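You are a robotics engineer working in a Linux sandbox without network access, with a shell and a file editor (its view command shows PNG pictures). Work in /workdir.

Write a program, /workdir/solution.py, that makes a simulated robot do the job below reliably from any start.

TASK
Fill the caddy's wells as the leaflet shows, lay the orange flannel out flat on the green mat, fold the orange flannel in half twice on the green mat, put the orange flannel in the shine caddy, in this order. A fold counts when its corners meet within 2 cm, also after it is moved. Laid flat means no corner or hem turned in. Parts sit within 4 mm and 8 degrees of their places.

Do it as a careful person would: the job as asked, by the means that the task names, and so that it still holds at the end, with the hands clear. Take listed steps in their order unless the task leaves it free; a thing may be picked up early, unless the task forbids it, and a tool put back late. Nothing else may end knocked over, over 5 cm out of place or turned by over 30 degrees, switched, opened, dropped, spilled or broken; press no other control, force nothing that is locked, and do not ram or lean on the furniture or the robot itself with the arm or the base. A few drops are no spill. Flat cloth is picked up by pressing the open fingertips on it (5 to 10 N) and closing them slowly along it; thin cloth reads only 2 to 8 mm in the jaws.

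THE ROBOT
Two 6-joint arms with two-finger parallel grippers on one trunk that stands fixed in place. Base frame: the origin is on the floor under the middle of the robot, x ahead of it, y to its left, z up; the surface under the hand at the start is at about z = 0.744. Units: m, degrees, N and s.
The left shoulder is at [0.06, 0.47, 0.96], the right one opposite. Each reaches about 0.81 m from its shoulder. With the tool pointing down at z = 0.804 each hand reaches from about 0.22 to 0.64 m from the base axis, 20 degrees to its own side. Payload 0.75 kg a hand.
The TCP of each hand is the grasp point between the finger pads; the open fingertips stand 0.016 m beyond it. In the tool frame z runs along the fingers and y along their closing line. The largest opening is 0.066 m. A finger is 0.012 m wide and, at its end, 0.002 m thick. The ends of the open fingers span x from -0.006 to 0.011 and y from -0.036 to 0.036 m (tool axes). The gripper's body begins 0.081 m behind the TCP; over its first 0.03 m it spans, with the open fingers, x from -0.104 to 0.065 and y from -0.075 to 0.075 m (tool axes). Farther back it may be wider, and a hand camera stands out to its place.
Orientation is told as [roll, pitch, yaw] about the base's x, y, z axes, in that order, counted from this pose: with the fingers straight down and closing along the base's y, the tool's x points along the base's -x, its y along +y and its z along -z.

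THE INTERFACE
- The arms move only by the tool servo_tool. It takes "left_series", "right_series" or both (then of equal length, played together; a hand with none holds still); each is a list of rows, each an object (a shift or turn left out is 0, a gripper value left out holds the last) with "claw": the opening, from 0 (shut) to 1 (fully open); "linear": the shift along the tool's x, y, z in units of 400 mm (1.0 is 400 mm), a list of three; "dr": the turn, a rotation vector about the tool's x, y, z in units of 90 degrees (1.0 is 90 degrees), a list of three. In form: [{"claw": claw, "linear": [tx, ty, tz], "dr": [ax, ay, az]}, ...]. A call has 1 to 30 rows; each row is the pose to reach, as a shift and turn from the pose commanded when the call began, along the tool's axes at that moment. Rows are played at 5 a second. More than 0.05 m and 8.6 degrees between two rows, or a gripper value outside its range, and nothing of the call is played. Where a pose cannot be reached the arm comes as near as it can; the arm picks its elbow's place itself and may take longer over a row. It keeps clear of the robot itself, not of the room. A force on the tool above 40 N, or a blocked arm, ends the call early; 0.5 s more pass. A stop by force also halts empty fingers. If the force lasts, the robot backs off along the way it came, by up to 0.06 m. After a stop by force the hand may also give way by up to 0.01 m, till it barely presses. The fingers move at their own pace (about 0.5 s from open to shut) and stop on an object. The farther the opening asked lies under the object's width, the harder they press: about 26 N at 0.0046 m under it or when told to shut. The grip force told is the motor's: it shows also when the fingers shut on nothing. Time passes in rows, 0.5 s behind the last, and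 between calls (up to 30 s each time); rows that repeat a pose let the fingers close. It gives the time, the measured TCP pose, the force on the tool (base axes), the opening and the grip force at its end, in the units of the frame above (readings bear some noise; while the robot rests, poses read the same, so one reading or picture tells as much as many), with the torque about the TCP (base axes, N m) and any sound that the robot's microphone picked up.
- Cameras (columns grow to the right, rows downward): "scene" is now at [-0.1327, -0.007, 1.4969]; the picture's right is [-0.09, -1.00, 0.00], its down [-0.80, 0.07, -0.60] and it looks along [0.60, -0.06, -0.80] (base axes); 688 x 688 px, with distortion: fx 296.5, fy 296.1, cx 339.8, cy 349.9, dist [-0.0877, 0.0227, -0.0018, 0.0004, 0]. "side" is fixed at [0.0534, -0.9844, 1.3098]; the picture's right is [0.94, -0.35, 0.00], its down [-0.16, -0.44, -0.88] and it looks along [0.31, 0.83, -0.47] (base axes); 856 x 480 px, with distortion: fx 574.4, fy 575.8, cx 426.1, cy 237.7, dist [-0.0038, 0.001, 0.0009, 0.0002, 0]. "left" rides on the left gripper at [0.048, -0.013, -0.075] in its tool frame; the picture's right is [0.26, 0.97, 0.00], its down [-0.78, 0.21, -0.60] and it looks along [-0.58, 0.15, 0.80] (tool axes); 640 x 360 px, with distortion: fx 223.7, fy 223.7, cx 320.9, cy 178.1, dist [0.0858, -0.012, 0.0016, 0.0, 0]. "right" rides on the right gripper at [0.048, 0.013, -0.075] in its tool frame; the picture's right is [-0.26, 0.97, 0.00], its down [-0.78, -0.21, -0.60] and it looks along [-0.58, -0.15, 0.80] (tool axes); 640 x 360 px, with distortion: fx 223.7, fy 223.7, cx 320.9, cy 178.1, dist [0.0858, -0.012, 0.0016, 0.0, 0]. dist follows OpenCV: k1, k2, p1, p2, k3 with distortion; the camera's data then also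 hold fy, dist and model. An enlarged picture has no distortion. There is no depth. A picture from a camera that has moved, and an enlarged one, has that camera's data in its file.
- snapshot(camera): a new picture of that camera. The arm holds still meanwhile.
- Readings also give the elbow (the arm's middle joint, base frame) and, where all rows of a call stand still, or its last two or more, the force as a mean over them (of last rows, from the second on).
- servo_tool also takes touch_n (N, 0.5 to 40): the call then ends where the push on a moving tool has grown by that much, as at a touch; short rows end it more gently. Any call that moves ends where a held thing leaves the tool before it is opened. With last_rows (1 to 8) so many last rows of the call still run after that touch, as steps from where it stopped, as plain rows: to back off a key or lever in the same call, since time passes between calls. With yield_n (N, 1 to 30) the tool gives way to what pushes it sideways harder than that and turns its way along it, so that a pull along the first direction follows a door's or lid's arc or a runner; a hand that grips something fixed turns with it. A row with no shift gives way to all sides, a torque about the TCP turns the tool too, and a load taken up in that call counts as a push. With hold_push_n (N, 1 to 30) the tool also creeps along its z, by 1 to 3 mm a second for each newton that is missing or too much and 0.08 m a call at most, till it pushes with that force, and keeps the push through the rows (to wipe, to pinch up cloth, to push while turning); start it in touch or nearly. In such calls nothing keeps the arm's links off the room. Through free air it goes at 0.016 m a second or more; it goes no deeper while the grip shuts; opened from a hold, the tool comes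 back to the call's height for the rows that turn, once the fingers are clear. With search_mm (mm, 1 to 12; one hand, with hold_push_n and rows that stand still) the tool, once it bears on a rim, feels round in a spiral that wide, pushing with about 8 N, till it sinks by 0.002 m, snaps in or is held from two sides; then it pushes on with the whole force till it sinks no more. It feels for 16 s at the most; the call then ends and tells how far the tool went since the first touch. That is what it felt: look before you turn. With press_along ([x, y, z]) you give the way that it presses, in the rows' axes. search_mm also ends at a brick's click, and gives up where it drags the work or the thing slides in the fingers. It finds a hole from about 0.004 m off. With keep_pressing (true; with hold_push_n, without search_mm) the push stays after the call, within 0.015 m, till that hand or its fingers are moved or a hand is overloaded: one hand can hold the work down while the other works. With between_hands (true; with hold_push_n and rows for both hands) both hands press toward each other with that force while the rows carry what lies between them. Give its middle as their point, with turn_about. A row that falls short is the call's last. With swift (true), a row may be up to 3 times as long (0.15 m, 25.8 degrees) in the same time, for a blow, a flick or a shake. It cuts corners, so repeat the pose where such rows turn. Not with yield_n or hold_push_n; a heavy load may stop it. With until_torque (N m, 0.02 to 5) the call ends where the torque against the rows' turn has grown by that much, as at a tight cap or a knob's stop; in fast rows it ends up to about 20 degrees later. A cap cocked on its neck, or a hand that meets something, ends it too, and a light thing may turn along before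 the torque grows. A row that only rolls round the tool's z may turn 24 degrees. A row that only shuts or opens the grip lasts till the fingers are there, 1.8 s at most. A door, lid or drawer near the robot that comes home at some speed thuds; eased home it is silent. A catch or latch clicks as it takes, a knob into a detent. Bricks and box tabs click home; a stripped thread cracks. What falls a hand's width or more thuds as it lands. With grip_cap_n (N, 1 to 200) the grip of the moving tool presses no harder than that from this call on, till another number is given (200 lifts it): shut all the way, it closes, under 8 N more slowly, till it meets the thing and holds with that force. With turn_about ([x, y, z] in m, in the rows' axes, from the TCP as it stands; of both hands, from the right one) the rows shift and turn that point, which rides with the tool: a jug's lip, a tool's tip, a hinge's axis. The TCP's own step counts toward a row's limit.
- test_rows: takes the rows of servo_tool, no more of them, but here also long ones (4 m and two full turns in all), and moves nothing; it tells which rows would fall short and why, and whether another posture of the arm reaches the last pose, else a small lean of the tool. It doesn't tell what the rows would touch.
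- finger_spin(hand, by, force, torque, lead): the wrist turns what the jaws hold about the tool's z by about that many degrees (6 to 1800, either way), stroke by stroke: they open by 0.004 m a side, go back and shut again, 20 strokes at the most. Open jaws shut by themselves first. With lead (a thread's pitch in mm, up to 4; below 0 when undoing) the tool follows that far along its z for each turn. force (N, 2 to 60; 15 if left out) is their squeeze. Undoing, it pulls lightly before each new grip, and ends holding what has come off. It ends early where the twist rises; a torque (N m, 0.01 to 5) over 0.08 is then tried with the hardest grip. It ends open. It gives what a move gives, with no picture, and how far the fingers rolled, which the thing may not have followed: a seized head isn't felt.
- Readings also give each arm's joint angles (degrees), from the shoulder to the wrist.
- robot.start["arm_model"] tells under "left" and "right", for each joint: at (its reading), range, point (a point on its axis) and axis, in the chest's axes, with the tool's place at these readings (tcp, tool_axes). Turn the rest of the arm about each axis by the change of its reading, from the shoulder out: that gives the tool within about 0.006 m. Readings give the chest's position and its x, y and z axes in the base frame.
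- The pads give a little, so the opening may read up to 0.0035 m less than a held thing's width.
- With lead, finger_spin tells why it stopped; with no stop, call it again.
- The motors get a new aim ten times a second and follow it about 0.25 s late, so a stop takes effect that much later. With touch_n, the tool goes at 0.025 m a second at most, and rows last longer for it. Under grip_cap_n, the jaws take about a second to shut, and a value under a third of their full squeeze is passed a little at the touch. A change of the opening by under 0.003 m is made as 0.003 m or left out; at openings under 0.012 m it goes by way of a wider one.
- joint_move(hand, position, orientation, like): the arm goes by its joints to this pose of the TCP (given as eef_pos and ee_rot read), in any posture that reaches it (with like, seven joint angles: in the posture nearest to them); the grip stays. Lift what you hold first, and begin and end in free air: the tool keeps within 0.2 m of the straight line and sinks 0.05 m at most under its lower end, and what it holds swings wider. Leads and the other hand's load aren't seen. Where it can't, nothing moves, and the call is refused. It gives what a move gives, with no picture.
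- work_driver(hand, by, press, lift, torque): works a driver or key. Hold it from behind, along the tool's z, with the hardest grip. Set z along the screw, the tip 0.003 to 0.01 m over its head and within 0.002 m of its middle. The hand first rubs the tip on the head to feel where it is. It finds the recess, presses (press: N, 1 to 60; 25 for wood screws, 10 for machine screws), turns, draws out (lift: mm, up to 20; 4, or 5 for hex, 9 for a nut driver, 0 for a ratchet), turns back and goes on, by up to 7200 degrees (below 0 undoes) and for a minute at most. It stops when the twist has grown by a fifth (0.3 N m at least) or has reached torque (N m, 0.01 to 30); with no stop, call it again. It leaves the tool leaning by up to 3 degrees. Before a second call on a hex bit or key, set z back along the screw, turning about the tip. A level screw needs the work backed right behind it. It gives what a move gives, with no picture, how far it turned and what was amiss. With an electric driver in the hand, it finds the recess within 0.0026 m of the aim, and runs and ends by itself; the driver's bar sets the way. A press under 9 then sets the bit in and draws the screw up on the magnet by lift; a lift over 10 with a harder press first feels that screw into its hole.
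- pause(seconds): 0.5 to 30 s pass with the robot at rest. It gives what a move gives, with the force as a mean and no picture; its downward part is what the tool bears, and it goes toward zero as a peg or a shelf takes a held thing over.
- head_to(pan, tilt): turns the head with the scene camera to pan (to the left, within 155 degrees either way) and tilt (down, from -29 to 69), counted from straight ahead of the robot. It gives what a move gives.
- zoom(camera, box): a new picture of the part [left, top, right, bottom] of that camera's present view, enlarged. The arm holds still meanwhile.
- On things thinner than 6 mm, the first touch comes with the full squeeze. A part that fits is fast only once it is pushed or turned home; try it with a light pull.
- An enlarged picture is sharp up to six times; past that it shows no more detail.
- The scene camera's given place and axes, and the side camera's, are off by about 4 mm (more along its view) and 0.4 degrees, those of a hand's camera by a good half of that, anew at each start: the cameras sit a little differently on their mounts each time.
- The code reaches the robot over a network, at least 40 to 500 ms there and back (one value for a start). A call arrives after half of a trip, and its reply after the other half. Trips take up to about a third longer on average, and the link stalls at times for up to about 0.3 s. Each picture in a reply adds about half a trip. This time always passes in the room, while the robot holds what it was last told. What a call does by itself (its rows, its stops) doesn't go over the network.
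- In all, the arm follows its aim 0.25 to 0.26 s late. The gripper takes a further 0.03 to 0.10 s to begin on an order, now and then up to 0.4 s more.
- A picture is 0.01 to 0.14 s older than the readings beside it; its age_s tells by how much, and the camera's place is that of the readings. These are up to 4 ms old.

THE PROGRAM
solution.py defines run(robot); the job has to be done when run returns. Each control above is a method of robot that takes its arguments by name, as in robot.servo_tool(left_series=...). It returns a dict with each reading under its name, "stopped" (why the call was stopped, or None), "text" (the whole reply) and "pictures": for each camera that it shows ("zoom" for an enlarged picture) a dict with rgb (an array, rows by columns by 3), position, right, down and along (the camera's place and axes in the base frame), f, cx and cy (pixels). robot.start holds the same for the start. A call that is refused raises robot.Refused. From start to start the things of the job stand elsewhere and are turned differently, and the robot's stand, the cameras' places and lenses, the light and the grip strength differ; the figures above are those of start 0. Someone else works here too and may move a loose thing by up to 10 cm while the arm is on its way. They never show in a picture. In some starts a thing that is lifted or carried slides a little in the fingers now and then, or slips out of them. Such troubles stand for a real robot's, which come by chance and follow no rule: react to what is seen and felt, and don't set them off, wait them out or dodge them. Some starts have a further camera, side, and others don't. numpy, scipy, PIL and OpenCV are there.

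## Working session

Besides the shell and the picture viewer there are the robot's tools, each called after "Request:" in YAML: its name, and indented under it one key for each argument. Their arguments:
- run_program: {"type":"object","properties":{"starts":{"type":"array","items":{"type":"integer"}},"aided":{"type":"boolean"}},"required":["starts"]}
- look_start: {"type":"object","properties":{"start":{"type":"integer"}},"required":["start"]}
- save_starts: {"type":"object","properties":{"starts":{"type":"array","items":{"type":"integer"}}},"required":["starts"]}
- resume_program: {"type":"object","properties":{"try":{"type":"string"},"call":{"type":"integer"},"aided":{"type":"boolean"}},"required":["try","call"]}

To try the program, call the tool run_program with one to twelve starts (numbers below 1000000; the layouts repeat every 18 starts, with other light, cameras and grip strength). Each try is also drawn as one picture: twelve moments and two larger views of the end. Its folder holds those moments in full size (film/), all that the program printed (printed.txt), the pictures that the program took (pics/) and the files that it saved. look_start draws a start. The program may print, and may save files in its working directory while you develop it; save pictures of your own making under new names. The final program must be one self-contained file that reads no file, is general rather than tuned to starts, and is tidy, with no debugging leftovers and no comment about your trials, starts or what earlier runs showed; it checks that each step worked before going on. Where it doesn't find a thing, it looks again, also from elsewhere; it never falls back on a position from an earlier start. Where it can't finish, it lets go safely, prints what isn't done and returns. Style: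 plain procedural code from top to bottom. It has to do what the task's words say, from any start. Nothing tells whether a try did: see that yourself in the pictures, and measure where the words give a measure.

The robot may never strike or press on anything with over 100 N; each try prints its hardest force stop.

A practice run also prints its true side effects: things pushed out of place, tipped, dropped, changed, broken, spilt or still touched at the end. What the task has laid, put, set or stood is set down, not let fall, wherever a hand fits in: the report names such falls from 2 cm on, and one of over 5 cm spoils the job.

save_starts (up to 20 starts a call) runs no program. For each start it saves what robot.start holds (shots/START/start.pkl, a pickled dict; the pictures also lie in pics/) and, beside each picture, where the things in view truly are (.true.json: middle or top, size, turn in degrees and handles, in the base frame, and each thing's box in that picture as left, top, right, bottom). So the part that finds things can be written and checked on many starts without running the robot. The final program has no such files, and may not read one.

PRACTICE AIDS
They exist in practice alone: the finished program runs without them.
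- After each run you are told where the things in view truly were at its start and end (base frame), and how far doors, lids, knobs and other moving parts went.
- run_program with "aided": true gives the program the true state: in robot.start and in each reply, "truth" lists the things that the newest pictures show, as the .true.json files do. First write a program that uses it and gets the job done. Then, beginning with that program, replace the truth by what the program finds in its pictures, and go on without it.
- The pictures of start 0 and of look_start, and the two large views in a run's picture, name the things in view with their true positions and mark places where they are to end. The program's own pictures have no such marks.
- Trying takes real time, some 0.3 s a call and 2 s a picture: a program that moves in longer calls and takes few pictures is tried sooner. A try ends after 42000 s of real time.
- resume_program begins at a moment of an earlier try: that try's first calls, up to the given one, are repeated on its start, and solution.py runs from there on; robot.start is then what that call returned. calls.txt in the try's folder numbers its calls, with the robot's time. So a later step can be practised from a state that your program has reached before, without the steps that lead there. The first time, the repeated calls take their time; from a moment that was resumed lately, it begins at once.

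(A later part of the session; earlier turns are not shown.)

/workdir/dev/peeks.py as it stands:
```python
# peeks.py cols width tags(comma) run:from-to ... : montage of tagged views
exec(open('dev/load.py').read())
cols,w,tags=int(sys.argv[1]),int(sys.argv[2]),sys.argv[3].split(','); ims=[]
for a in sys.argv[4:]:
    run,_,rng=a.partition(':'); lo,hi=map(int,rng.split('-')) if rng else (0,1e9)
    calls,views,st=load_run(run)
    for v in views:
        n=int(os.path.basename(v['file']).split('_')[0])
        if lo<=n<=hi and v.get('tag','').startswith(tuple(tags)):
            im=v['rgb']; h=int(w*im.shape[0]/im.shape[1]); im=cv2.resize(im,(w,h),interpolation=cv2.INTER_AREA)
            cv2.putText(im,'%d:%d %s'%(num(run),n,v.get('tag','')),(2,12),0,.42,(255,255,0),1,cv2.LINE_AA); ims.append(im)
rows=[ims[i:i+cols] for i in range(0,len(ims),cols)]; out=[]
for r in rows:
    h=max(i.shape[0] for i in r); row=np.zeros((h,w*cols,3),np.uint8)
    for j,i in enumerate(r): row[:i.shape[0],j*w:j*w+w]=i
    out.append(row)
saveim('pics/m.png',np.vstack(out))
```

Request:
run_program:
  starts: [1,3,5,7,11,12,14,16,22,24,26,35]
  aided: true

```text
start 1: the program ran to its end; ended at 652 s after 424 calls; force stops 0; side effects: none; picture: runs/107_start1/film.png
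truly, at the start (base frame, m): wax tin middle [0.344, 0.299, 0.753], turned -88.0 degrees; dauber middle [0.312, 0.089, 0.779], turned -42.0 degrees; cream jar middle [0.4, 0.086, 0.764], turned -93.0 degrees; edge dye bottle middle [0.374, 0.156, 0.777], turned -101.0 degrees; orange flannel middle [0.636, 0.19, 0.753], its own corners [[0.668, 0.173, 0.741], [0.637, 0.086, 0.741], [0.622, 0.079, 0.749], [0.544, 0.26, 0.741]], 37% lying open; green mat top [0.495, -0.135, 0.744], turned -90.0 degrees; caddy top [0.525, -0.46, 0.746], turned -90.0 degrees; shine caddy middle [0.485, -0.46, 0.756], turned -90.0 degrees; leaflet middle [0.767, -0.334, 0.873], turned -96.0 degrees
truly, at the end (base frame, m): wax tin middle [0.381, -0.378, 0.759], turned -156.0 degrees; dauber middle [0.38, -0.44, 0.785], turned -166.0 degrees; cream jar middle [0.38, -0.497, 0.77], turned 120.0 degrees; edge dye bottle middle [0.38, -0.555, 0.783], turned 123.0 degrees; orange flannel middle [0.521, -0.466, 0.751], its own corners [[0.507, -0.368, 0.755], [0.495, -0.381, 0.748], [0.496, -0.378, 0.753], [0.541, -0.452, 0.754]], 26% lying open; green mat top [0.495, -0.135, 0.744], turned -90.0 degrees; caddy top [0.525, -0.46, 0.746], turned -90.0 degrees; dark heel lift middle [0.394, 0.623, 0.761], turned 0.0 degrees; rubber top piece middle [0.394, 0.535, 0.762], turned 0.0 degrees; steel shank middle [0.43, 0.473, 0.76], turned 0.0 degrees; dark heel lift middle [0.494, 0.623, 0.761], turned 0.0 degrees; leather sole middle [0.495, 0.723, 0.768], turned 0.0 degrees; cork filler middle [0.497, 0.536, 0.76], turned 0.0 degrees; parts board middle [0.495, 0.615, 0.756], turned -90.0 degrees; shine caddy middle [0.485, -0.46, 0.756], turned -90.0 degrees; heel dowel middle [0.523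, 0.475, 0.769], turned 0.0 degrees

start 3: the program ran to its end; ended at 635 s after 422 calls; force stops 0; side effects: none; picture: runs/107_start3/film.png
truly, at the start (base frame, m): wax tin middle [0.38, 0.354, 0.753], turned -11.0 degrees; dauber middle [0.336, 0.139, 0.779], turned -23.0 degrees; cream jar middle [0.301, 0.279, 0.764], turned 109.0 degrees; edge dye bottle middle [0.296, 0.374, 0.777], turned -120.0 degrees; orange flannel middle [0.579, 0.285, 0.755], its own corners [[0.613, 0.268, 0.741], [0.58, 0.194, 0.741], [0.61, 0.187, 0.741], [0.486, 0.32, 0.741]], 35% lying open; green mat top [0.445, -0.085, 0.744], turned -90.0 degrees; caddy top [0.475, -0.41, 0.746], turned -90.0 degrees; steel shank middle [0.38, 0.523, 0.76], turned 0.0 degrees; heel dowel middle [0.473, 0.525, 0.769], turned 0.0 degrees; heel dowel middle [0.518, 0.525, 0.769], turned 0.0 degrees; rubber top piece middle [0.344, 0.585, 0.762], turned 0.0 degrees; cork filler middle [0.447, 0.586, 0.76], turned 0.0 degrees; toe plate middle [0.541, 0.585, 0.761], turned 0.0 degrees
truly, at the end (base frame, m): wax tin middle [0.329, -0.328, 0.759], turned -77.0 degrees; dauber middle [0.329, -0.391, 0.785], turned -30.0 degrees; cream jar middle [0.329, -0.448, 0.77], turned -46.0 degrees; edge dye bottle middle [0.329, -0.504, 0.783], turned 76.0 degrees; orange flannel middle [0.476, -0.418, 0.751], its own corners [[0.468, -0.324, 0.754], [0.45, -0.325, 0.757], [0.447, -0.325, 0.749], [0.489, -0.455, 0.764]], 26% lying open; green mat top [0.445, -0.085, 0.744], turned -90.0 degrees; caddy top [0.473, -0.411, 0.746], turned -90.0 degrees; rubber top piece middle [0.344, 0.585, 0.762], turned 0.0 degrees; dark heel lift middle [0.344, 0.673, 0.761],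 turned 0.0 degrees; steel shank middle [0.38, 0.523, 0.76], turned 0.0 degrees; cork filler middle [0.447, 0.586, 0.76], turned 0.0 degrees; dark heel lift middle [0.444, 0.673, 0.761], turned 0.0 degrees; parts board middle [0.445, 0.665, 0.756], turned -90.0 degrees; heel dowel middle [0.473, 0.525, 0.769], turned 0.0 degrees; leather sole middle [0.445, 0.773, 0.768], turned 0.0 degrees; heel dowel middle [0.518, 0.525, 0.769], turned 0.0 degrees

start 5: the program ran to its end; ended at 664 s after 449 calls; force stops 0; side effects: none; picture: runs/107_start5/film.png
truly, at the start (base frame, m): wax tin middle [0.352, 0.513, 0.753], turned 90.0 degrees; dauber middle [0.337, 0.302, 0.779], turned -141.0 degrees; cream jar middle [0.345, 0.402, 0.764], turned -33.0 degrees; edge dye bottle middle [0.435, 0.313, 0.777], turned 137.0 degrees; orange flannel middle [0.593, 0.403, 0.756], its own corners [[0.616, 0.38, 0.741], [0.583, 0.298, 0.741], [0.624, 0.305, 0.742], [0.514, 0.458, 0.741]], 32% lying open; green mat top [0.445, 0.065, 0.744], turned -90.0 degrees; caddy top [0.475, -0.26, 0.746], turned -90.0 degrees; shine caddy middle [0.435, -0.26, 0.756], turned -90.0 degrees; steel shank middle [0.38, 0.673, 0.76], turned 0.0 degrees; heel dowel middle [0.473, 0.675, 0.769], turned 0.0 degrees; heel dowel middle [0.518, 0.675, 0.769], turned 0.0 degrees
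truly, at the end (base frame, m): wax tin middle [0.332, -0.176, 0.759], turned 6.0 degrees; dauber middle [0.33, -0.241, 0.785], turned -163.0 degrees; cream jar middle [0.33, -0.297, 0.77], turned -79.0 degrees; edge dye bottle middle [0.33, -0.355, 0.783], turned 121.0 degrees; orange flannel middle [0.477, -0.26, 0.75], its own corners [[0.458, -0.175, 0.757], [0.469, -0.177, 0.767], [0.467, -0.166, 0.749], [0.472, -0.204, 0.748]], 27% lying open; green mat top [0.445, 0.065, 0.744], turned -90.0 degrees; caddy top [0.474, -0.26, 0.746], turned -90.0 degrees; steel shank middle [0.38, 0.673, 0.76], turned 0.0 degrees; rubber top piece middle [0.344, 0.735, 0.762], turned 0.0 degrees; heel dowel middle [0.473, 0.675, 0.769], turned 0.0 degrees; cork filler middle [0.447, 0.736, 0.76], turned 0.0 degrees; dark heel lift middle [0.344, 0.823, 0.761], turned 0.0 degrees; toe half middle [0.478, -0.698, 0.761], turned 0.0 degrees; heel dowel middle [0.518, 0.675, 0.769], turned 0.0 degrees; toe half middle [0.477, -0.782, 0.761], turned 0.0 degrees; dark heel lift middle [0.444, 0.823, 0.761], turned 0.0 degrees

start 7: the program ran to its end; ended at 650 s after 429 calls; force stops 0; side effects: none; picture: runs/107_start7/film.png
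truly, at the start (base frame, m): wax tin middle [0.327, 0.327, 0.753], turned 171.0 degrees; dauber middle [0.307, 0.157, 0.779], turned -72.0 degrees; cream jar middle [0.402, 0.125, 0.764], turned -127.0 degrees; edge dye bottle middle [0.305, 0.067, 0.777], turned -38.0 degrees; orange flannel middle [0.548, 0.2, 0.755], its own corners [[0.584, 0.195, 0.741], [0.605, 0.104, 0.741], [0.622, 0.14, 0.743], [0.471, 0.199, 0.741]], 32% lying open; green mat top [0.445, -0.135, 0.744], turned -90.0 degrees; caddy top [0.475, -0.46, 0.746], turned -90.0 degrees; shine caddy middle [0.435, -0.46, 0.756], turned -90.0 degrees; leaflet middle [0.724, -0.276, 0.873], turned -93.0 degrees
truly, at the end (base frame, m): wax tin middle [0.331, -0.378, 0.759], turned 90.0 degrees; dauber middle [0.329, -0.441, 0.785], turned -69.0 degrees; cream jar middle [0.329, -0.498, 0.77], turned 83.0 degrees; edge dye bottle middle [0.329, -0.555, 0.783], turned -167.0 degrees; orange flannel middle [0.48, -0.462, 0.751], its own corners [[0.477, -0.372, 0.762], [0.466, -0.372, 0.754], [0.469, -0.372, 0.754], [0.483, -0.372, 0.76]], 27% lying open; green mat top [0.445, -0.135, 0.744], turned -90.0 degrees; caddy top [0.473, -0.461, 0.746], turned -90.0 degrees; dark heel lift middle [0.344, 0.623, 0.761], turned 0.0 degrees; rubber top piece middle [0.344, 0.535, 0.762], turned 0.0 degrees; dark heel lift middle [0.444, 0.623, 0.761], turned 0.0 degrees; steel shank middle [0.38, 0.473, 0.76], turned 0.0 degrees; cork filler middle [0.447, 0.536, 0.76], turned 0.0 degrees; leather sole middle [0.445, 0.723, 0.768], turned 0.0 degrees; parts board middle [0.445, 0.615, 0.756], turned -90.0 degrees; heel dowel middle [0.473, 0.475, 0.769], turned 0.0 degrees; shine caddy middle [0.433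, -0.461, 0.756], turned -90.0 degrees

start 11: the program ran to its end; ended at 713 s after 487 calls; force stops 0; side effects: none; picture: runs/107_start11/film.png
truly, at the start (base frame, m): wax tin middle [0.306, 0.321, 0.753], turned -24.0 degrees; dauber middle [0.272, 0.21, 0.779], turned -115.0 degrees; cream jar middle [0.415, 0.285, 0.764], turned -65.0 degrees; edge dye bottle middle [0.326, 0.234, 0.777], turned -170.0 degrees; orange flannel middle [0.534, 0.423, 0.756], its own corners [[0.554, 0.404, 0.741], [0.522, 0.324, 0.761], [0.565, 0.345, 0.751], [0.458, 0.468, 0.741]], 29% lying open; green mat top [0.445, 0.015, 0.744], turned -90.0 degrees; caddy top [0.475, -0.31, 0.746], turned -90.0 degrees; steel shank middle [0.38, 0.623, 0.76], turned 0.0 degrees
truly, at the end (base frame, m): wax tin middle [0.327, -0.231, 0.759], turned -33.0 degrees; dauber middle [0.329, -0.294, 0.785], turned -34.0 degrees; cream jar middle [0.329, -0.351, 0.77], turned -94.0 degrees; edge dye bottle middle [0.329, -0.41, 0.783], turned -164.0 degrees; orange flannel middle [0.456, -0.247, 0.758], its own corners [[0.386, -0.212, 0.771], [0.36, -0.175, 0.766], [0.357, -0.173, 0.761], [0.47, -0.4, 0.753]], 40% lying open; green mat top [0.445, 0.015, 0.744], turned -90.0 degrees; caddy top [0.472, -0.313, 0.746], turned -90.0 degrees; rubber top piece middle [0.344, 0.685, 0.762], turned 0.0 degrees; steel shank middle [0.38, 0.623, 0.76], turned 0.0 degrees; dark heel lift middle [0.344, 0.773, 0.761], turned 0.0 degrees; cork filler middle [0.447, 0.686, 0.76], turned 0.0 degrees; heel dowel middle [0.473, 0.625, 0.769], turned 0.0 degrees; dark heel lift middle [0.444, 0.773, 0.761], turned 0.0 degrees; heel dowel middle [0.518, 0.625, 0.769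], turned 0.0 degrees; toe half middle [0.478, -0.748, 0.761], turned 0.0 degrees; parts board middle [0.445, 0.765, 0.756], turned -90.0 degrees

start 12: the program ran to its end; ended at 748 s after 433 calls; force stops 0; side effects: none; picture: runs/107_start12/film.png
truly, at the start (base frame, m): wax tin middle [0.24, 0.217, 0.753], turned 143.0 degrees; dauber middle [0.265, 0.424, 0.779], turned 169.0 degrees; cream jar middle [0.317, 0.267, 0.764], turned -90.0 degrees; edge dye bottle middle [0.333, 0.174, 0.777], turned -100.0 degrees; orange flannel middle [0.496, 0.279, 0.756], its own corners [[0.525, 0.268, 0.741], [0.498, 0.177, 0.741], [0.547, 0.194, 0.744], [0.43, 0.31, 0.741]], 29% lying open; green mat top [0.395, -0.085, 0.744], turned -90.0 degrees; caddy top [0.425, -0.41, 0.746], turned -90.0 degrees; steel shank middle [0.33, 0.523, 0.76], turned 0.0 degrees; heel dowel middle [0.423, 0.525, 0.769], turned 0.0 degrees; heel dowel middle [0.468, 0.525, 0.769], turned 0.0 degrees; cork filler middle [0.397, 0.586, 0.76], turned 0.0 degrees; rubber top piece middle [0.294, 0.585, 0.762], turned 0.0 degrees
truly, at the end (base frame, m): wax tin middle [0.277, -0.325, 0.759], turned 18.0 degrees; dauber middle [0.279, -0.387, 0.785], turned 131.0 degrees; cream jar middle [0.277, -0.444, 0.77], turned 113.0 degrees; edge dye bottle middle [0.277, -0.501, 0.783], turned 118.0 degrees; orange flannel middle [0.419, -0.41, 0.751], its own corners [[0.412, -0.323, 0.762], [0.403, -0.32, 0.752], [0.405, -0.319, 0.753], [0.421, -0.313, 0.752]], 27% lying open; green mat top [0.395, -0.085, 0.744], turned -90.0 degrees; caddy top [0.421, -0.408, 0.746], turned -90.0 degrees; rubber top piece middle [0.294, 0.585, 0.762], turned 0.0 degrees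; dark heel lift middle [0.294, 0.673, 0.761], turned 0.0 degrees; dark heel lift middle [0.394, 0.673, 0.761], turned 0.0 degrees; cork filler middle [0.397, 0.586, 0.76], turned 0.0 degrees; steel shank middle [0.33, 0.523, 0.76], turned 0.0 degrees; parts board middle [0.395, 0.665, 0.756], turned -90.0 degrees; heel dowel middle [0.423, 0.525, 0.769], turned 0.0 degrees; leather sole middle [0.395, 0.773, 0.768], turned 0.0 degrees; heel dowel middle [0.468, 0.525, 0.769], turned 0.0 degrees

start 14: the program ran to its end; ended at 659 s after 401 calls; force stops 0; side effects: none; picture: runs/107_start14/film.png
truly, at the start (base frame, m): wax tin middle [0.238, 0.553, 0.753], turned 164.0 degrees; dauber middle [0.225, 0.315, 0.779], turned -136.0 degrees; cream jar middle [0.325, 0.525, 0.764], turned -42.0 degrees; edge dye bottle middle [0.285, 0.388, 0.777], turned -92.0 degrees; orange flannel middle [0.476, 0.44, 0.755], its own corners [[0.515, 0.427, 0.741], [0.477, 0.344, 0.741], [0.482, 0.336, 0.743], [0.403, 0.479, 0.742]], 37% lying open; green mat top [0.345, 0.065, 0.744], turned -90.0 degrees; caddy top [0.375, -0.26, 0.746], turned -90.0 degrees; shine caddy middle [0.335, -0.26, 0.756], turned -90.0 degrees; leaflet middle [0.627, -0.01, 0.873], turned -94.0 degrees; heel dowel middle [0.372, 0.675, 0.769], turned 0.0 degrees; heel dowel middle [0.417, 0.675, 0.769], turned 0.0 degrees; steel shank middle [0.28, 0.673, 0.76], turned 0.0 degrees; cork filler middle [0.347, 0.736, 0.76], turned 0.0 degrees
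truly, at the end (base frame, m): wax tin middle [0.227, -0.183, 0.759], turned -12.0 degrees; dauber middle [0.229, -0.245, 0.785], turned 49.0 degrees; cream jar middle [0.228, -0.302, 0.77], turned 128.0 degrees; edge dye bottle middle [0.228, -0.36, 0.783], turned -71.0 degrees; orange flannel middle [0.383, -0.268, 0.751], its own corners [[0.366, -0.163, 0.747], [0.384, -0.33, 0.771], [0.378, -0.176, 0.747], [0.377, -0.167, 0.752]], 27% lying open; green mat top [0.345, 0.065, 0.744], turned -90.0 degrees; caddy top [0.371, -0.263, 0.746], turned -89.0 degrees; steel shank middle [0.28, 0.673, 0.76], turned 0.0 degrees; heel dowel middle [0.372, 0.675, 0.769], turned 0.0 degrees; rubber top piece middle [0.244, 0.735, 0.762], turned 0.0 degrees; heel dowel middle [0.417, 0.675, 0.769], turned 0.0 degrees; cork filler middle [0.347, 0.736, 0.76], turned 0.0 degrees; toe half middle [0.378, -0.698, 0.761], turned 0.0 degrees; toe plate middle [0.441, 0.735, 0.761], turned 0.0 degrees; toe half middle [0.378, -0.782, 0.761], turned 0.0 degrees; dark heel lift middle [0.244, 0.823, 0.761], turned 0.0 degrees

start 16: the program ran to its end; ended at 715 s after 437 calls; force stops 0; side effects: none; picture: runs/107_start16/film.png
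truly, at the start (base frame, m): wax tin middle [0.326, 0.432, 0.753], turned -46.0 degrees; dauber middle [0.463, 0.463, 0.779], turned -102.0 degrees; cream jar middle [0.451, 0.294, 0.764], turned 157.0 degrees; edge dye bottle middle [0.341, 0.328, 0.777], turned 33.0 degrees; orange flannel middle [0.623, 0.375, 0.757], its own corners [[0.663, 0.368, 0.741], [0.658, 0.281, 0.741], [0.696, 0.303, 0.743], [0.518, 0.397, 0.741]], 30% lying open; green mat top [0.495, 0.015, 0.744], turned -90.0 degrees; caddy top [0.525, -0.31, 0.746], turned -90.0 degrees; steel shank middle [0.43, 0.623, 0.76], turned 0.0 degrees; shine caddy middle [0.485, -0.31, 0.756], turned -90.0 degrees
truly, at the end (base frame, m): wax tin middle [0.38, -0.228, 0.759], turned -125.0 degrees; dauber middle [0.381, -0.293, 0.785], turned -146.0 degrees; cream jar middle [0.38, -0.348, 0.77], turned 127.0 degrees; edge dye bottle middle [0.38, -0.407, 0.783], turned 25.0 degrees; orange flannel middle [0.51, -0.31, 0.751], its own corners [[0.495, -0.22, 0.76], [0.496, -0.218, 0.751], [0.477, -0.227, 0.759], [0.475, -0.226, 0.753]], 27% lying open; green mat top [0.495, 0.015, 0.744], turned -90.0 degrees; caddy top [0.524, -0.312, 0.746], turned -90.0 degrees; rubber top piece middle [0.394, 0.685, 0.762], turned 0.0 degrees; steel shank middle [0.43, 0.623, 0.76], turned 0.0 degrees; dark heel lift middle [0.394, 0.773, 0.761], turned 0.0 degrees; cork filler middle [0.497, 0.686, 0.76], turned 0.0 degrees; heel dowel middle [0.523, 0.625, 0.769], turned 0.0 degrees; dark heel lift middle [0.494, 0.773, 0.761], turned 0.0 degrees; toe half middle [0.528, -0.748, 0.761], turned 0.0 degrees; parts board middle [0.495, 0.765, 0.756], turned -90.0 degrees; heel dowel middle [0.568, 0.625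, 0.769], turned 0.0 degrees

start 22: the program ran to its end; ended at 708 s after 446 calls; force stops 0; side effects: none; picture: runs/107_start22/film.png
truly, at the start (base frame, m): wax tin middle [0.343, 0.172, 0.753], turned 34.0 degrees; dauber middle [0.35, 0.304, 0.779], turned 171.0 degrees; cream jar middle [0.47, 0.357, 0.764], turned -118.0 degrees; edge dye bottle middle [0.453, 0.156, 0.777], turned -59.0 degrees; orange flannel middle [0.635, 0.193, 0.757], its own corners [[0.657, 0.172, 0.741], [0.649, 0.104, 0.758], [0.65, 0.091, 0.761], [0.579, 0.271, 0.741]], 29% lying open; green mat top [0.495, -0.135, 0.744], turned -90.0 degrees; caddy top [0.525, -0.46, 0.746], turned -90.0 degrees; steel shank middle [0.43, 0.473, 0.76], turned 0.0 degrees; heel dowel middle [0.522, 0.475, 0.769], turned 0.0 degrees; heel dowel middle [0.567, 0.475, 0.769], turned 0.0 degrees; rubber top piece middle [0.394, 0.535, 0.762], turned 0.0 degrees; cork filler middle [0.497, 0.536, 0.76], turned 0.0 degrees
truly, at the end (base frame, m): wax tin middle [0.381, -0.377, 0.759], turned -17.0 degrees; dauber middle [0.382, -0.441, 0.785], turned 28.0 degrees; cream jar middle [0.381, -0.497, 0.77], turned 70.0 degrees; edge dye bottle middle [0.381, -0.554, 0.783], turned 158.0 degrees; orange flannel middle [0.503, -0.104, 0.746], its own corners [[0.637, 0.029, 0.745], [0.628, -0.241, 0.758], [0.363, -0.238, 0.745], [0.397, 0.014, 0.745]], 96% lying open; green mat top [0.495, -0.135, 0.744], turned -90.0 degrees; caddy top [0.525, -0.46, 0.746], turned -90.0 degrees; dark heel lift middle [0.394, 0.623, 0.761], turned 0.0 degrees; rubber top piece middle [0.394, 0.535, 0.762], turned 0.0 degrees; steel shank middle [0.43, 0.473, 0.76], turned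 0.0 degrees; dark heel lift middle [0.494, 0.623, 0.761], turned 0.0 degrees; cork filler middle [0.497, 0.536, 0.76], turned 0.0 degrees; leather sole middle [0.495, 0.723, 0.768], turned 0.0 degrees; parts board middle [0.495, 0.615, 0.756], turned -90.0 degrees; shine caddy middle [0.485, -0.46, 0.756], turned -90.0 degrees; heel dowel middle [0.522, 0.475, 0.769], turned 0.0 degrees
<run_path>.Trouble: the flannel would not lie flat

start 24: the program ran to its end; ended at 698 s after 396 calls; force stops 0; side effects: none; picture: runs/107_start24/film.png
truly, at the start (base frame, m): wax tin middle [0.394, 0.424, 0.753], turned 115.0 degrees; dauber middle [0.274, 0.415, 0.779], turned 19.0 degrees; cream jar middle [0.302, 0.221, 0.764], turned 175.0 degrees; edge dye bottle middle [0.315, 0.492, 0.777], turned -34.0 degrees; orange flannel middle [0.558, 0.342, 0.756], its own corners [[0.584, 0.334, 0.741], [0.557, 0.244, 0.741], [0.604, 0.265, 0.744], [0.483, 0.371, 0.741]], 31% lying open; green mat top [0.445, -0.035, 0.744], turned -90.0 degrees; caddy top [0.475, -0.36, 0.746], turned -90.0 degrees; heel dowel middle [0.473, 0.575, 0.769], turned 0.0 degrees; steel shank middle [0.38, 0.573, 0.76], turned 0.0 degrees; heel dowel middle [0.518, 0.575, 0.769], turned 0.0 degrees; cork filler middle [0.447, 0.636, 0.76], turned 0.0 degrees; rubber top piece middle [0.344, 0.635, 0.762], turned 0.0 degrees; toe plate middle [0.541, 0.635, 0.761], turned 0.0 degrees; dark heel lift middle [0.444, 0.723, 0.761], turned 0.0 degrees; dark heel lift middle [0.344, 0.723, 0.761], turned 0.0 degrees; parts board middle [0.445, 0.715, 0.756], turned -90.0 degrees
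truly, at the end (base frame, m): wax tin middle [0.333, -0.276, 0.759], turned 42.0 degrees; dauber middle [0.331, -0.341, 0.785], turned -49.0 degrees; cream jar middle [0.331, -0.398, 0.77], turned 26.0 degrees; edge dye bottle middle [0.332, -0.456, 0.783], turned 129.0 degrees; orange flannel middle [0.472, -0.354, 0.751], its own corners [[0.467, -0.27, 0.756], [0.481, -0.293, 0.753], [0.448, -0.255, 0.753], [0.472, -0.267, 0.749]], 28% lying open; green mat top [0.445, -0.035, 0.744], turned -90.0 degrees; caddy top [0.475, -0.36, 0.746], turned -90.0 degrees; rubber top piece middle [0.344, 0.635, 0.762], turned 0.0 degrees; steel shank middle [0.38, 0.573, 0.76], turned 0.0 degrees; dark heel lift middle [0.344, 0.723, 0.761], turned 0.0 degrees; cork filler middle [0.447, 0.636, 0.76], turned 0.0 degrees; heel dowel middle [0.473, 0.575, 0.769], turned 0.0 degrees; dark heel lift middle [0.444, 0.723, 0.761], turned 0.0 degrees; parts board middle [0.445, 0.715, 0.756], turned -90.0 degrees; heel dowel middle [0.518, 0.575, 0.769], turned 0.0 degrees; leather sole middle [0.445, 0.823, 0.768], turned 0.0 degrees

start 26: the program ran to its end; ended at 647 s after 409 calls; force stops 0; side effects: none; picture: runs/107_start26/film.png
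truly, at the start (base frame, m): wax tin middle [0.316, 0.468, 0.753], turned -174.0 degrees; dauber middle [0.309, 0.185, 0.779], turned -164.0 degrees; cream jar middle [0.394, 0.195, 0.764], turned 44.0 degrees; edge dye bottle middle [0.406, 0.272, 0.777], turned 138.0 degrees; orange flannel middle [0.556, 0.331, 0.755], its own corners [[0.589, 0.317, 0.741], [0.557, 0.23, 0.743], [0.543, 0.22, 0.741], [0.475, 0.381, 0.741]], 39% lying open; green mat top [0.445, -0.035, 0.744], turned -90.0 degrees; caddy top [0.475, -0.36, 0.746], turned -90.0 degrees
truly, at the end (base frame, m): wax tin middle [0.328, -0.276, 0.759], turned 99.0 degrees; dauber middle [0.326, -0.34, 0.785], turned -173.0 degrees; cream jar middle [0.325, -0.397, 0.77], turned -94.0 degrees; edge dye bottle middle [0.325, -0.454, 0.783], turned -13.0 degrees; orange flannel middle [0.488, -0.367, 0.752], its own corners [[0.492, -0.283, 0.754], [0.504, -0.28, 0.763], [0.506, -0.274, 0.747], [0.52, -0.279, 0.749]], 26% lying open; green mat top [0.445, -0.035, 0.744], turned -90.0 degrees; caddy top [0.47, -0.363, 0.746], turned -91.0 degrees; rubber top piece middle [0.344, 0.635, 0.762], turned 0.0 degrees; steel shank middle [0.38, 0.573, 0.76], turned 0.0 degrees; dark heel lift middle [0.344, 0.723, 0.761], turned 0.0 degrees; cork filler middle [0.447, 0.636, 0.76], turned 0.0 degrees; heel dowel middle [0.472, 0.575, 0.769], turned 0.0 degrees; dark heel lift middle [0.444, 0.723, 0.761], turned 0.0 degrees; parts board middle [0.445, 0.715, 0.756], turned -90.0 degrees; heel dowel middle [0.517, 0.575, 0.769], turned 0.0 degrees; leather sole middle [0.445, 0.823, 0.768], turned 0.0 degrees

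start 35: the program ran to its end; ended at 820 s after 513 calls; force stops 0; side effects: none; picture: runs/107_start35/film.png
truly, at the start (base frame, m): wax tin middle [0.442, 0.344, 0.753], turned -144.0 degrees; dauber middle [0.472, 0.154, 0.779], turned -143.0 degrees; cream jar middle [0.358, 0.198, 0.764], turned -116.0 degrees; edge dye bottle middle [0.357, 0.264, 0.777], turned 8.0 degrees; orange flannel middle [0.558, 0.2, 0.756], its own corners [[0.594, 0.169, 0.741], [0.555, 0.093, 0.741], [0.59, 0.123, 0.757], [0.467, 0.304, 0.741]], 32% lying open; green mat top [0.495, -0.135, 0.744], turned -90.0 degrees; caddy top [0.525, -0.46, 0.746], turned -90.0 degrees; steel shank middle [0.43, 0.473, 0.76], turned 0.0 degrees; heel dowel middle [0.523, 0.475, 0.769], turned 0.0 degrees; heel dowel middle [0.568, 0.475, 0.769], turned 0.0 degrees; rubber top piece middle [0.394, 0.535, 0.762], turned 0.0 degrees; cork filler middle [0.497, 0.536, 0.76], turned 0.0 degrees
truly, at the end (base frame, m): wax tin middle [0.38, -0.377, 0.759], turned 136.0 degrees; dauber middle [0.379, -0.44, 0.785], turned 26.0 degrees; cream jar middle [0.379, -0.496, 0.77], turned 117.0 degrees; edge dye bottle middle [0.379, -0.554, 0.783], turned -138.0 degrees; orange flannel middle [0.481, -0.104, 0.746], its own corners [[0.611, -0.243, 0.756], [0.342, -0.236, 0.745], [0.352, 0.038, 0.745], [0.55, -0.028, 0.755]], 93% lying open; green mat top [0.495, -0.135, 0.744], turned -90.0 degrees; caddy top [0.524, -0.46, 0.746], turned -90.0 degrees; dark heel lift middle [0.394, 0.623, 0.761], turned 0.0 degrees; rubber top piece middle [0.394, 0.535, 0.762], turned 0.0 degrees; steel shank middle [0.43, 0.473, 0.76], turned 0.0 degrees; dark heel lift middle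 [0.494, 0.623, 0.761], turned 0.0 degrees; leather sole middle [0.495, 0.723, 0.768], turned 0.0 degrees; cork filler middle [0.497, 0.536, 0.76], turned 0.0 degrees; parts board middle [0.495, 0.615, 0.756], turned -90.0 degrees; shine caddy middle [0.484, -0.46, 0.756], turned -90.0 degrees; heel dowel middle [0.523, 0.475, 0.769], turned 0.0 degrees
<run_path>.Trouble: the flannel would not lie flat
```

```bash
cd /workdir; python3 dev/t82.py runs/107_start{1,3,5,7,11,12} | cut -c1-170 | grep -v "ironed\|end  "
```

```text
== runs/107_start1
     flat far L (606  45  1) R (612 -218  1) near L (331  34  1) R (338 -238  1)
 307 taut        L (-247  -2 19) A (522  51  0)  R (-246 -15 19) A (522 -212  1) 
 312 laid        L (-31   1  8) A (526  54 -2)  R (-33 -12 12) A (526 -210  1) l[494  45] miss [-1  2 -4] lean 15 r[ 493 -207] miss [-2  0  0] lean 14
 318 first_fold  L (-15   1 19) A (543  51  0)  R (-21  -7 18) A (523 -212  1) 
 333 drawn       L ( -2 -16 19) A (341  51  0)  R (  5 -20 18) A (605  24  1) 
 348 taut        L ( 12 -10 39) A (272  17 32)  R (  6 -16 21) A (514  32  1) 
 353 laid        (517  32  1) (  8   1  8) (-30 -81  6) (-11 -14 25) max 90 l[509  17] miss [-1  1  0] lean 22 r[504 -89] miss [ 0  0 -2] lean 18
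 360 second_fold (520  31  1) (  8   3  3) (-32 -80 10) ( 21   1  5) max 97 
 374 turned      (355 -36  1) ( -3   7  4) ( 73 -36  8) (  0  19  6) max 91 
 403 crimped     (356 -50  1) ( -3   6  7) ( 76 -29  8) (  0  21  6) max 91 
 419 laid        (495 -381  3) (  1   3  9) ( 46 -72 10) ( 12  12 11) max 91 
 424 stow        (495 -381  4) (  1   3  9) ( 46 -71 10) ( 12  13 11) max 91 
== runs/107_start3
     flat far L (570  57 21) R (569 -207 16) near L (320  83  1) R (309 -192  3)
 302 taut        L (-227  15 21) A (499  50 21)  R (-233   8 20) A (505 -215 16) 
 307 laid        L ( -6  -1 14) A (508  55 14)  R (-13   0 15) A (511 -216 16) l[504  48] miss [1 0 1] lean 15 r[ 500 -204] miss [0 0 2] lean 14
 313 first_fold  L (  8  -6 13) A (514  57  2)  R ( -7  -2 15) A (525 -216  3) 
 329 drawn       L (  4   7 14) A (297  55  1)  R (  1  -6 15) A (568  53  3) 
 346 taut        L ( 28  25 32) A (240  18  1)  R ( -3  -5 16) A (513  49  4) 
 351 laid        (508  58  2) ( -1  -6 14) (-17 -24 25) (-73 -118 19) max 140 l[495  35] miss [ 0 -1  0] lean 18 r[498 -71] miss [0 0 2] lean 18
 360 second_fold (522  59  2) ( -2  -1  9) ( 11  -7 10) (-61 -122 18) max 137 
 374 turned      (296 -51  1) (  1  -2  9) (  8  10 10) (122 -62 20) max 138 
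 401 crimped     (296 -52  2) (  0  -1  7) (  9  15  8) (119 -64 19) max 136 
 417 laid        (447 -325  5) (  3  -1 13) ( 21   0 10) ( 42 -132 21) max 139 
 422 stow        (447 -325  5) (  3   0 13) ( 21   1 10) ( 42 -130 20) max 137 
== runs/107_start5
     flat far L (577 201 12) R (591 -47  3) near L (316 163  6) R (353 -112  2)
 316 first_fold  L (-236 -62 18) A (574 202 12)  R (-233 -63  8) A (590 -49  3) 
 330 taut        L (-226 -45 34) A (506 217 12)  R (-221 -32 26) A (496 -35  3) 
 335 laid        L (-34 -31 26) A (518 217 12)  R (  1 -17 21) A (495 -33  4) l[478 204] miss [ 0 -1  1] lean 14 r[495 -40] miss [0 1 2] lean 14
 341 first_fold  L ( -9  -6  4) A (522 216  8)  R ( 33 -15 12) A (493 -32  2) 
 357 drawn       L (  5  -9  4) A (293  56  8)  R ( 14  34 14) A (544  32  2) 
 372 taut        L ( 33  -9 28) A (242  60  6)  R ( 16  34 12) A (495  40  2) 
 377 laid        (502  41  3) ( 17  34 11) (-15  21 21) (-94 -12 11) max 120 l[487  58] miss [1 1 2] lean 18 r[495 -45] miss [0 1 0] lean 18
 384 second_fold (506  43  2) ( 17  37  1) ( 14  26 20) (  7  38 11) max 41 
 398 turned      (344  20  2) (-37  18  1) (-26  14 20) (-39   7 11) max 41 
 428 crimped     (346  21  2) (-37  21  1) (-29  18 18) (-39  11  9) max 43 
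 444 laid        (473 -207  4) ( -6  38  6) ( -3  26 24) (-14  28 14) max 39 
 449 stow        (472 -204  4) ( -5  38  5) ( -3  27 23) (-14  29 13) max 38 
== runs/107_start7
     flat far L (574  34 10) R (577 -231 12) near L (311  13 18) R (311 -246  1)
 310 taut        L (-251 -10 33) A (526  36 10)  R (-232   8 18) A (514 -236 12) 
 315 laid        L (-33 -10 21) A (528  35 10)  R (-27   5  8) A (512 -235 13) l[495  28] miss [-1  0 -3] lean 17 r[ 480 -219] miss [-2 -2 -4] lean 14
 321 first_fold  L ( -6  -8 11) A (556  26  9)  R (  0   2 15) A (511 -240 11) 
 337 drawn       L (  6  -7 10) A (315  54  9)  R ( -1   0 15) A (584   8 11) 
 352 taut        L (  0  -1 27) A (277   7 20)  R (  0   0 14) A (518  19 11) 
 357 laid        (524  23  5) (  1   0  7) (-22  -8 16) (-22  -8  9) max 26 l[500   7] miss [ 1 -1  1] lean 21 r[500 -98] miss [ 0 -1 -2] lean 18
 364 second_fold (547  19  6) (  1  -1  7) (  1 -13 18) ( -5  -8 21) max 18 
 378 turned      (331 -24  6) (  0   2  7) ( 11   0 19) (  7  -6 21) max 18 
 408 crimped     (335 -25  5) (  2   1  6) ( 13   7 14) (  7   6 15) max 17 
 424 laid        (467 -372 10) (  2  -1 10) ( 17  -1 16) ( 11  -1 18) max 18 
 429 stow        (466 -372 10) (  3   0 10) ( 17   0 16) ( 11   0 18) max 18 
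== runs/107_start11
     flat far L (577 117 16) R (574 -146 15) near L (320 136 10) R (314 -136  9)
 365 taut        L (-247  16 33) A (526 104 16)  R (-242  21 32) A (522 -167 11) 
 370 laid        L (  4  -9 26) A (528 107  8)  R (-27   1 28) A (542 -167 11) l[526  92] miss [0 0 1] lean 14 r[ 510 -156] miss [2 0 1] lean 14
 376 first_fold  L ( 18  -9  6) A (528 107  7)  R ( -2  -5  5) A (545 -167  6) 
 391 drawn       L (  8  18  4) A (299  48  6)  R (  5  -2  5) A (572  67  6) 
 408 taut        L ( 41  21 29) A (235  45 10)  R (  2  -2  5) A (505  84  4) 
 413 laid        L (115 128 20) A (369 -55  4)  R (  2  -2  2) A (506  88  1) l[482  62] miss [-1 -1  0] lean 18 r[495 -41] miss [-2  2 -2] lean 18
 422 second_fold L (116 157 12) A (420 -85 13)  R (  2  -1  5) A (505  91  5) 
 436 turned      L (-157 115 12) A (475 -132 13)  R (  0   2  6) A (300 -47  5) 
 466 crimped     L (-163 110  1) A (493 -133 11)  R (  1   2  7) A (316 -55  8) 
 482 laid        L (-85 177 27) A (471 -389  8)  R (  3  -2 22) A (357 -173 17) 
 487 stow        L (-84 188 27) A (470 -400  9)  R (  3  -2 22) A (357 -173 17) 
== runs/107_start12
     flat far L (557  80  3) R (550 -190 13) near L (293  82  1) R (285 -191  1)
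 317 taut        L (-240  -6 22) A (519  85  2)  R (-237  -3 18) A (515 -187 13) 
 322 laid        L (-27   0  6) A (520  84  1)  R (-22  -1 14) A (515 -186 13) l[490  80] miss [ 0  1 -3] lean 14 r[ 491 -169] miss [1 1 2] lean 14
 328 first_fold  L (-23  -2 18) A (546  79  1)  R ( -7   0 18) A (514 -188 12) 
 343 drawn       L (  6 -24 18) A (298  58  1)  R (  0  -6 19) A (568  58 12) 
 358 taut        L (  0  -6 39) A (274  62 17)  R (  0  -4 18) A (525  53 12) 
 363 laid        (541  52  3) (  2   1  5) (-24  -4 30) (-23   0  8) max 36 l[516  48] miss [1 0 0] lean 21 r[501 -55] miss [1 1 0] lean 18
 370 second_fold (576  36  5) (  2   1  7) ( 11  -8 12) ( -9   1 23) max 25 
 384 turned      (340 -19  5) (  0   2  7) (  8  12 11) ( -1  -7 22) max 24 
 412 crimped     (349 -14  1) (  0   0  3) (  9  11  1) (  5   2 15) max 17 
 428 laid        (403 -321  8) (  2   0  9) ( 18   6  8) (  9  -4 18) max 19 
 433 stow        (403 -320  8) (  2   1  9) ( 18   7  8) (  9  -3 18) max 19 
```

```bash
cd /workdir && python3 dev/t82.py runs/107_start{14,16,24,26} | cut -c1-170 | grep -v "ironed\|end  "; python3 dev/peeks.py 10 190 "look first_fold,look drawn,look second_fold,look crimped,look stow" runs/107_start{1,3,5,7,11,12,14,16,24,26}
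```

```text
== runs/107_start14
     flat far L (522 161  4) R (521 -113  1) near L (257 167  1) R (260 -102  1)
 289 taut        L (-244  -1 19) A (503 160  1)  R (-244   9 20) A (507 -116  1) 
 293 laid        L (-15  -5 13) A (499 159  1)  R (-15   1 13) A (522 -113  1) l[479 144] miss [-1  0  0] lean 14 r[ 501 -102] miss [0 1 1] lean 20
 299 first_fold  L (  9  -8 19) A (497 161  1)  R (  0   8 27) A (526 -114  1) 
 315 drawn       L ( 10  12 16) A (258  52  1)  R ( -5   0 20) A (533  50  1) 
 330 taut        L ( 30  31 45) A (232  35  1)  R ( -6  -1 20) A (509  49  1) 
 335 laid        (512  48  1) ( -5   6 17) (-28  14 41) (-118 -114 17) max 165 l[477  45] miss [-2 -3  2] lean 18 r[479 -62] miss [-1  0  0] lean 18
 342 second_fold L (112 142  1) A (403 -66 16)  R ( -1  11  8) A (518  48  1) 
 354 turned      (348  65  1) (-11   2  9) (-26   3  1) ( 88 -134 17) max 179 
 381 crimped     L (-117 137  1) A (432 -69 17)  R (-12   3  6) A (343  64  1) 
 396 laid        (377 -183  3) (  1   8 10) (-11  12  5) ( 12 -148 19) max 162 
 401 stow        (378 -176  3) ( -1   9  8) (-12  13  3) (  6 -154 27) max 170 
== runs/107_start16
     flat far L (613 148  8) R (620 -116 17) near L (347 132  5) R (352 -139  1)
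 322 taut        L (-244 -20 33) A (518 149  8)  R (-238  -9 21) A (512 -115 18) 
 327 laid        L (-30 -15 25) A (525 149  7)  R (-20  -7 10) A (507 -115 19) l[497 141] miss [0 2 0] lean 14 r[ 488 -109] miss [-1  0 -1] lean 14
 333 first_fold  L ( -6  -6  7) A (526 149  7)  R (-13   1 21) A (515 -121 10) 
 348 drawn       L (  5  -7  7) A (336  61  7)  R ( -2 -12 21) A (607  43 10) 
 363 taut        L (  3  -6 44) A (269  43 17)  R ( -1 -12 21) A (512  50 11) 
 367 laid        (511  52  8) ( -1   4 12) (-14 -10 37) (-17  -3 10) max 34 l[499  35] miss [1 0 0] lean 18 r[506 -68] miss [0 0 0] lean 18
 374 second_fold (511  58  5) ( -1   3 11) ( 17  -8  4) ( 13  -7 17) max 22 
 388 turned      (349 -21  5) ( -3  -1 10) (  8  16  5) (  7  10 17) max 21 
 418 crimped     (355 -24  4) ( -1  -3 11) (  9  16  2) (  6  15 13) max 23 
 432 laid        (475 -227  9) (  2  -1 15) ( 21   8  7) ( 20   7 16) max 23 
 437 stow        (475 -226  9) (  2  -1 15) ( 21   8  7) ( 20   6 16) max 23 
== runs/107_start24
     flat far L (591 137 13) R (601 -131  7) near L (323 130  5) R (327 -145  1)
 279 taut        L (-224 -30 40) A (507 158 12)  R (-246 -23 21) A (528 -114  7) 
 284 laid        L (-64 -14 28) A (533 161 10)  R (-21  -7  7) A (522 -110  2) l[461 146] miss [-3  0 -3] lean 14 r[ 493 -104] miss [-2  0 -2] lean 14
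 290 first_fold  L (-32 -26  3) A (536 161 10)  R ( 24   8  1) A (522 -111  4) 
 306 drawn       L ( 27 -29  2) A (303  54 11)  R ( -7  23  3) A (578  48  4) 
 321 taut        L (  1 -23 19) A (280  50 26)  R (-11  25  4) A (523  39  5) 
 326 laid        (531  40  6) (-10  25 10) (-43 -21  9) (-45   2 16) max 57 l[480  33] miss [-2  0 -1] lean 18 r[483 -59] miss [1 1 0] lean 18
 333 second_fold (569  23  4) ( -4  28  4) (-37 -10 12) (-33  16  9) max 51 
 345 turned      (357 -10  4) (-28  -3  4) ( 11 -34 13) (-17 -29 12) max 51 
 372 crimped     (362  -6  3) (-28  -3  5) ( 16 -21  7) ( -6  -8  9) max 48 
 390 laid        (473 -273  5) (-24  12  9) ( 10 -26  9) ( -4  -2 12) max 51 
 396 stow        (472 -267  5) (-24  12  9) (  9 -26  9) ( -5  -3 12) max 50 
== runs/107_start26
     flat far L (577 126 14) R (584 -146  9) near L (314 121  3) R (312 -156  3)
 289 taut        L (-256  -6 27) A (533 127 14)  R (-256   3 30) A (536 -145  9) 
 294 laid        L ( -5   2 24) A (535 127 14)  R (-13  10 26) A (536 -146  6) l[528 124] miss [ 4 -1  3] lean 14 r[ 519 -127] miss [0 1 0] lean 14
 300 first_fold  L (  0   4 12) A (539 128 10)  R ( 19  10  4) A (536 -146  5) 
 315 drawn       L ( -5   0 12) A (296  52 10)  R ( -9  19  4) A (570  46  5) 
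 334 taut        L ( -3   4 26) A (274  59 29)  R (-11  19  3) A (516  61  5) 
 339 laid        (528  66  4) ( -9  20  1) (-52  12 19) (-49   8 22) max 55 l[482  61] miss [-2 -2  1] lean 18 r[498 -35] miss [-2  4 -1] lean 18
 348 second_fold (536  73  1) ( -8  20  1) (-12  16 16) (-24  11  7) max 27 
 360 turned      (321 -29  1) (-20  -9  1) (-17 -12 15) (-13 -25  7) max 29 
 388 crimped     (331 -30  1) (-21  -8  1) (-16 -11 16) (-14 -21  7) max 26 
 404 laid        (519 -280  5) (-13   5  4) (-15  -2 20) (-28  -6 11) max 29 
 409 stow        (520 -279  5) (-14   5  3) (-16  -1 19) (-28  -4 10) max 29 
```

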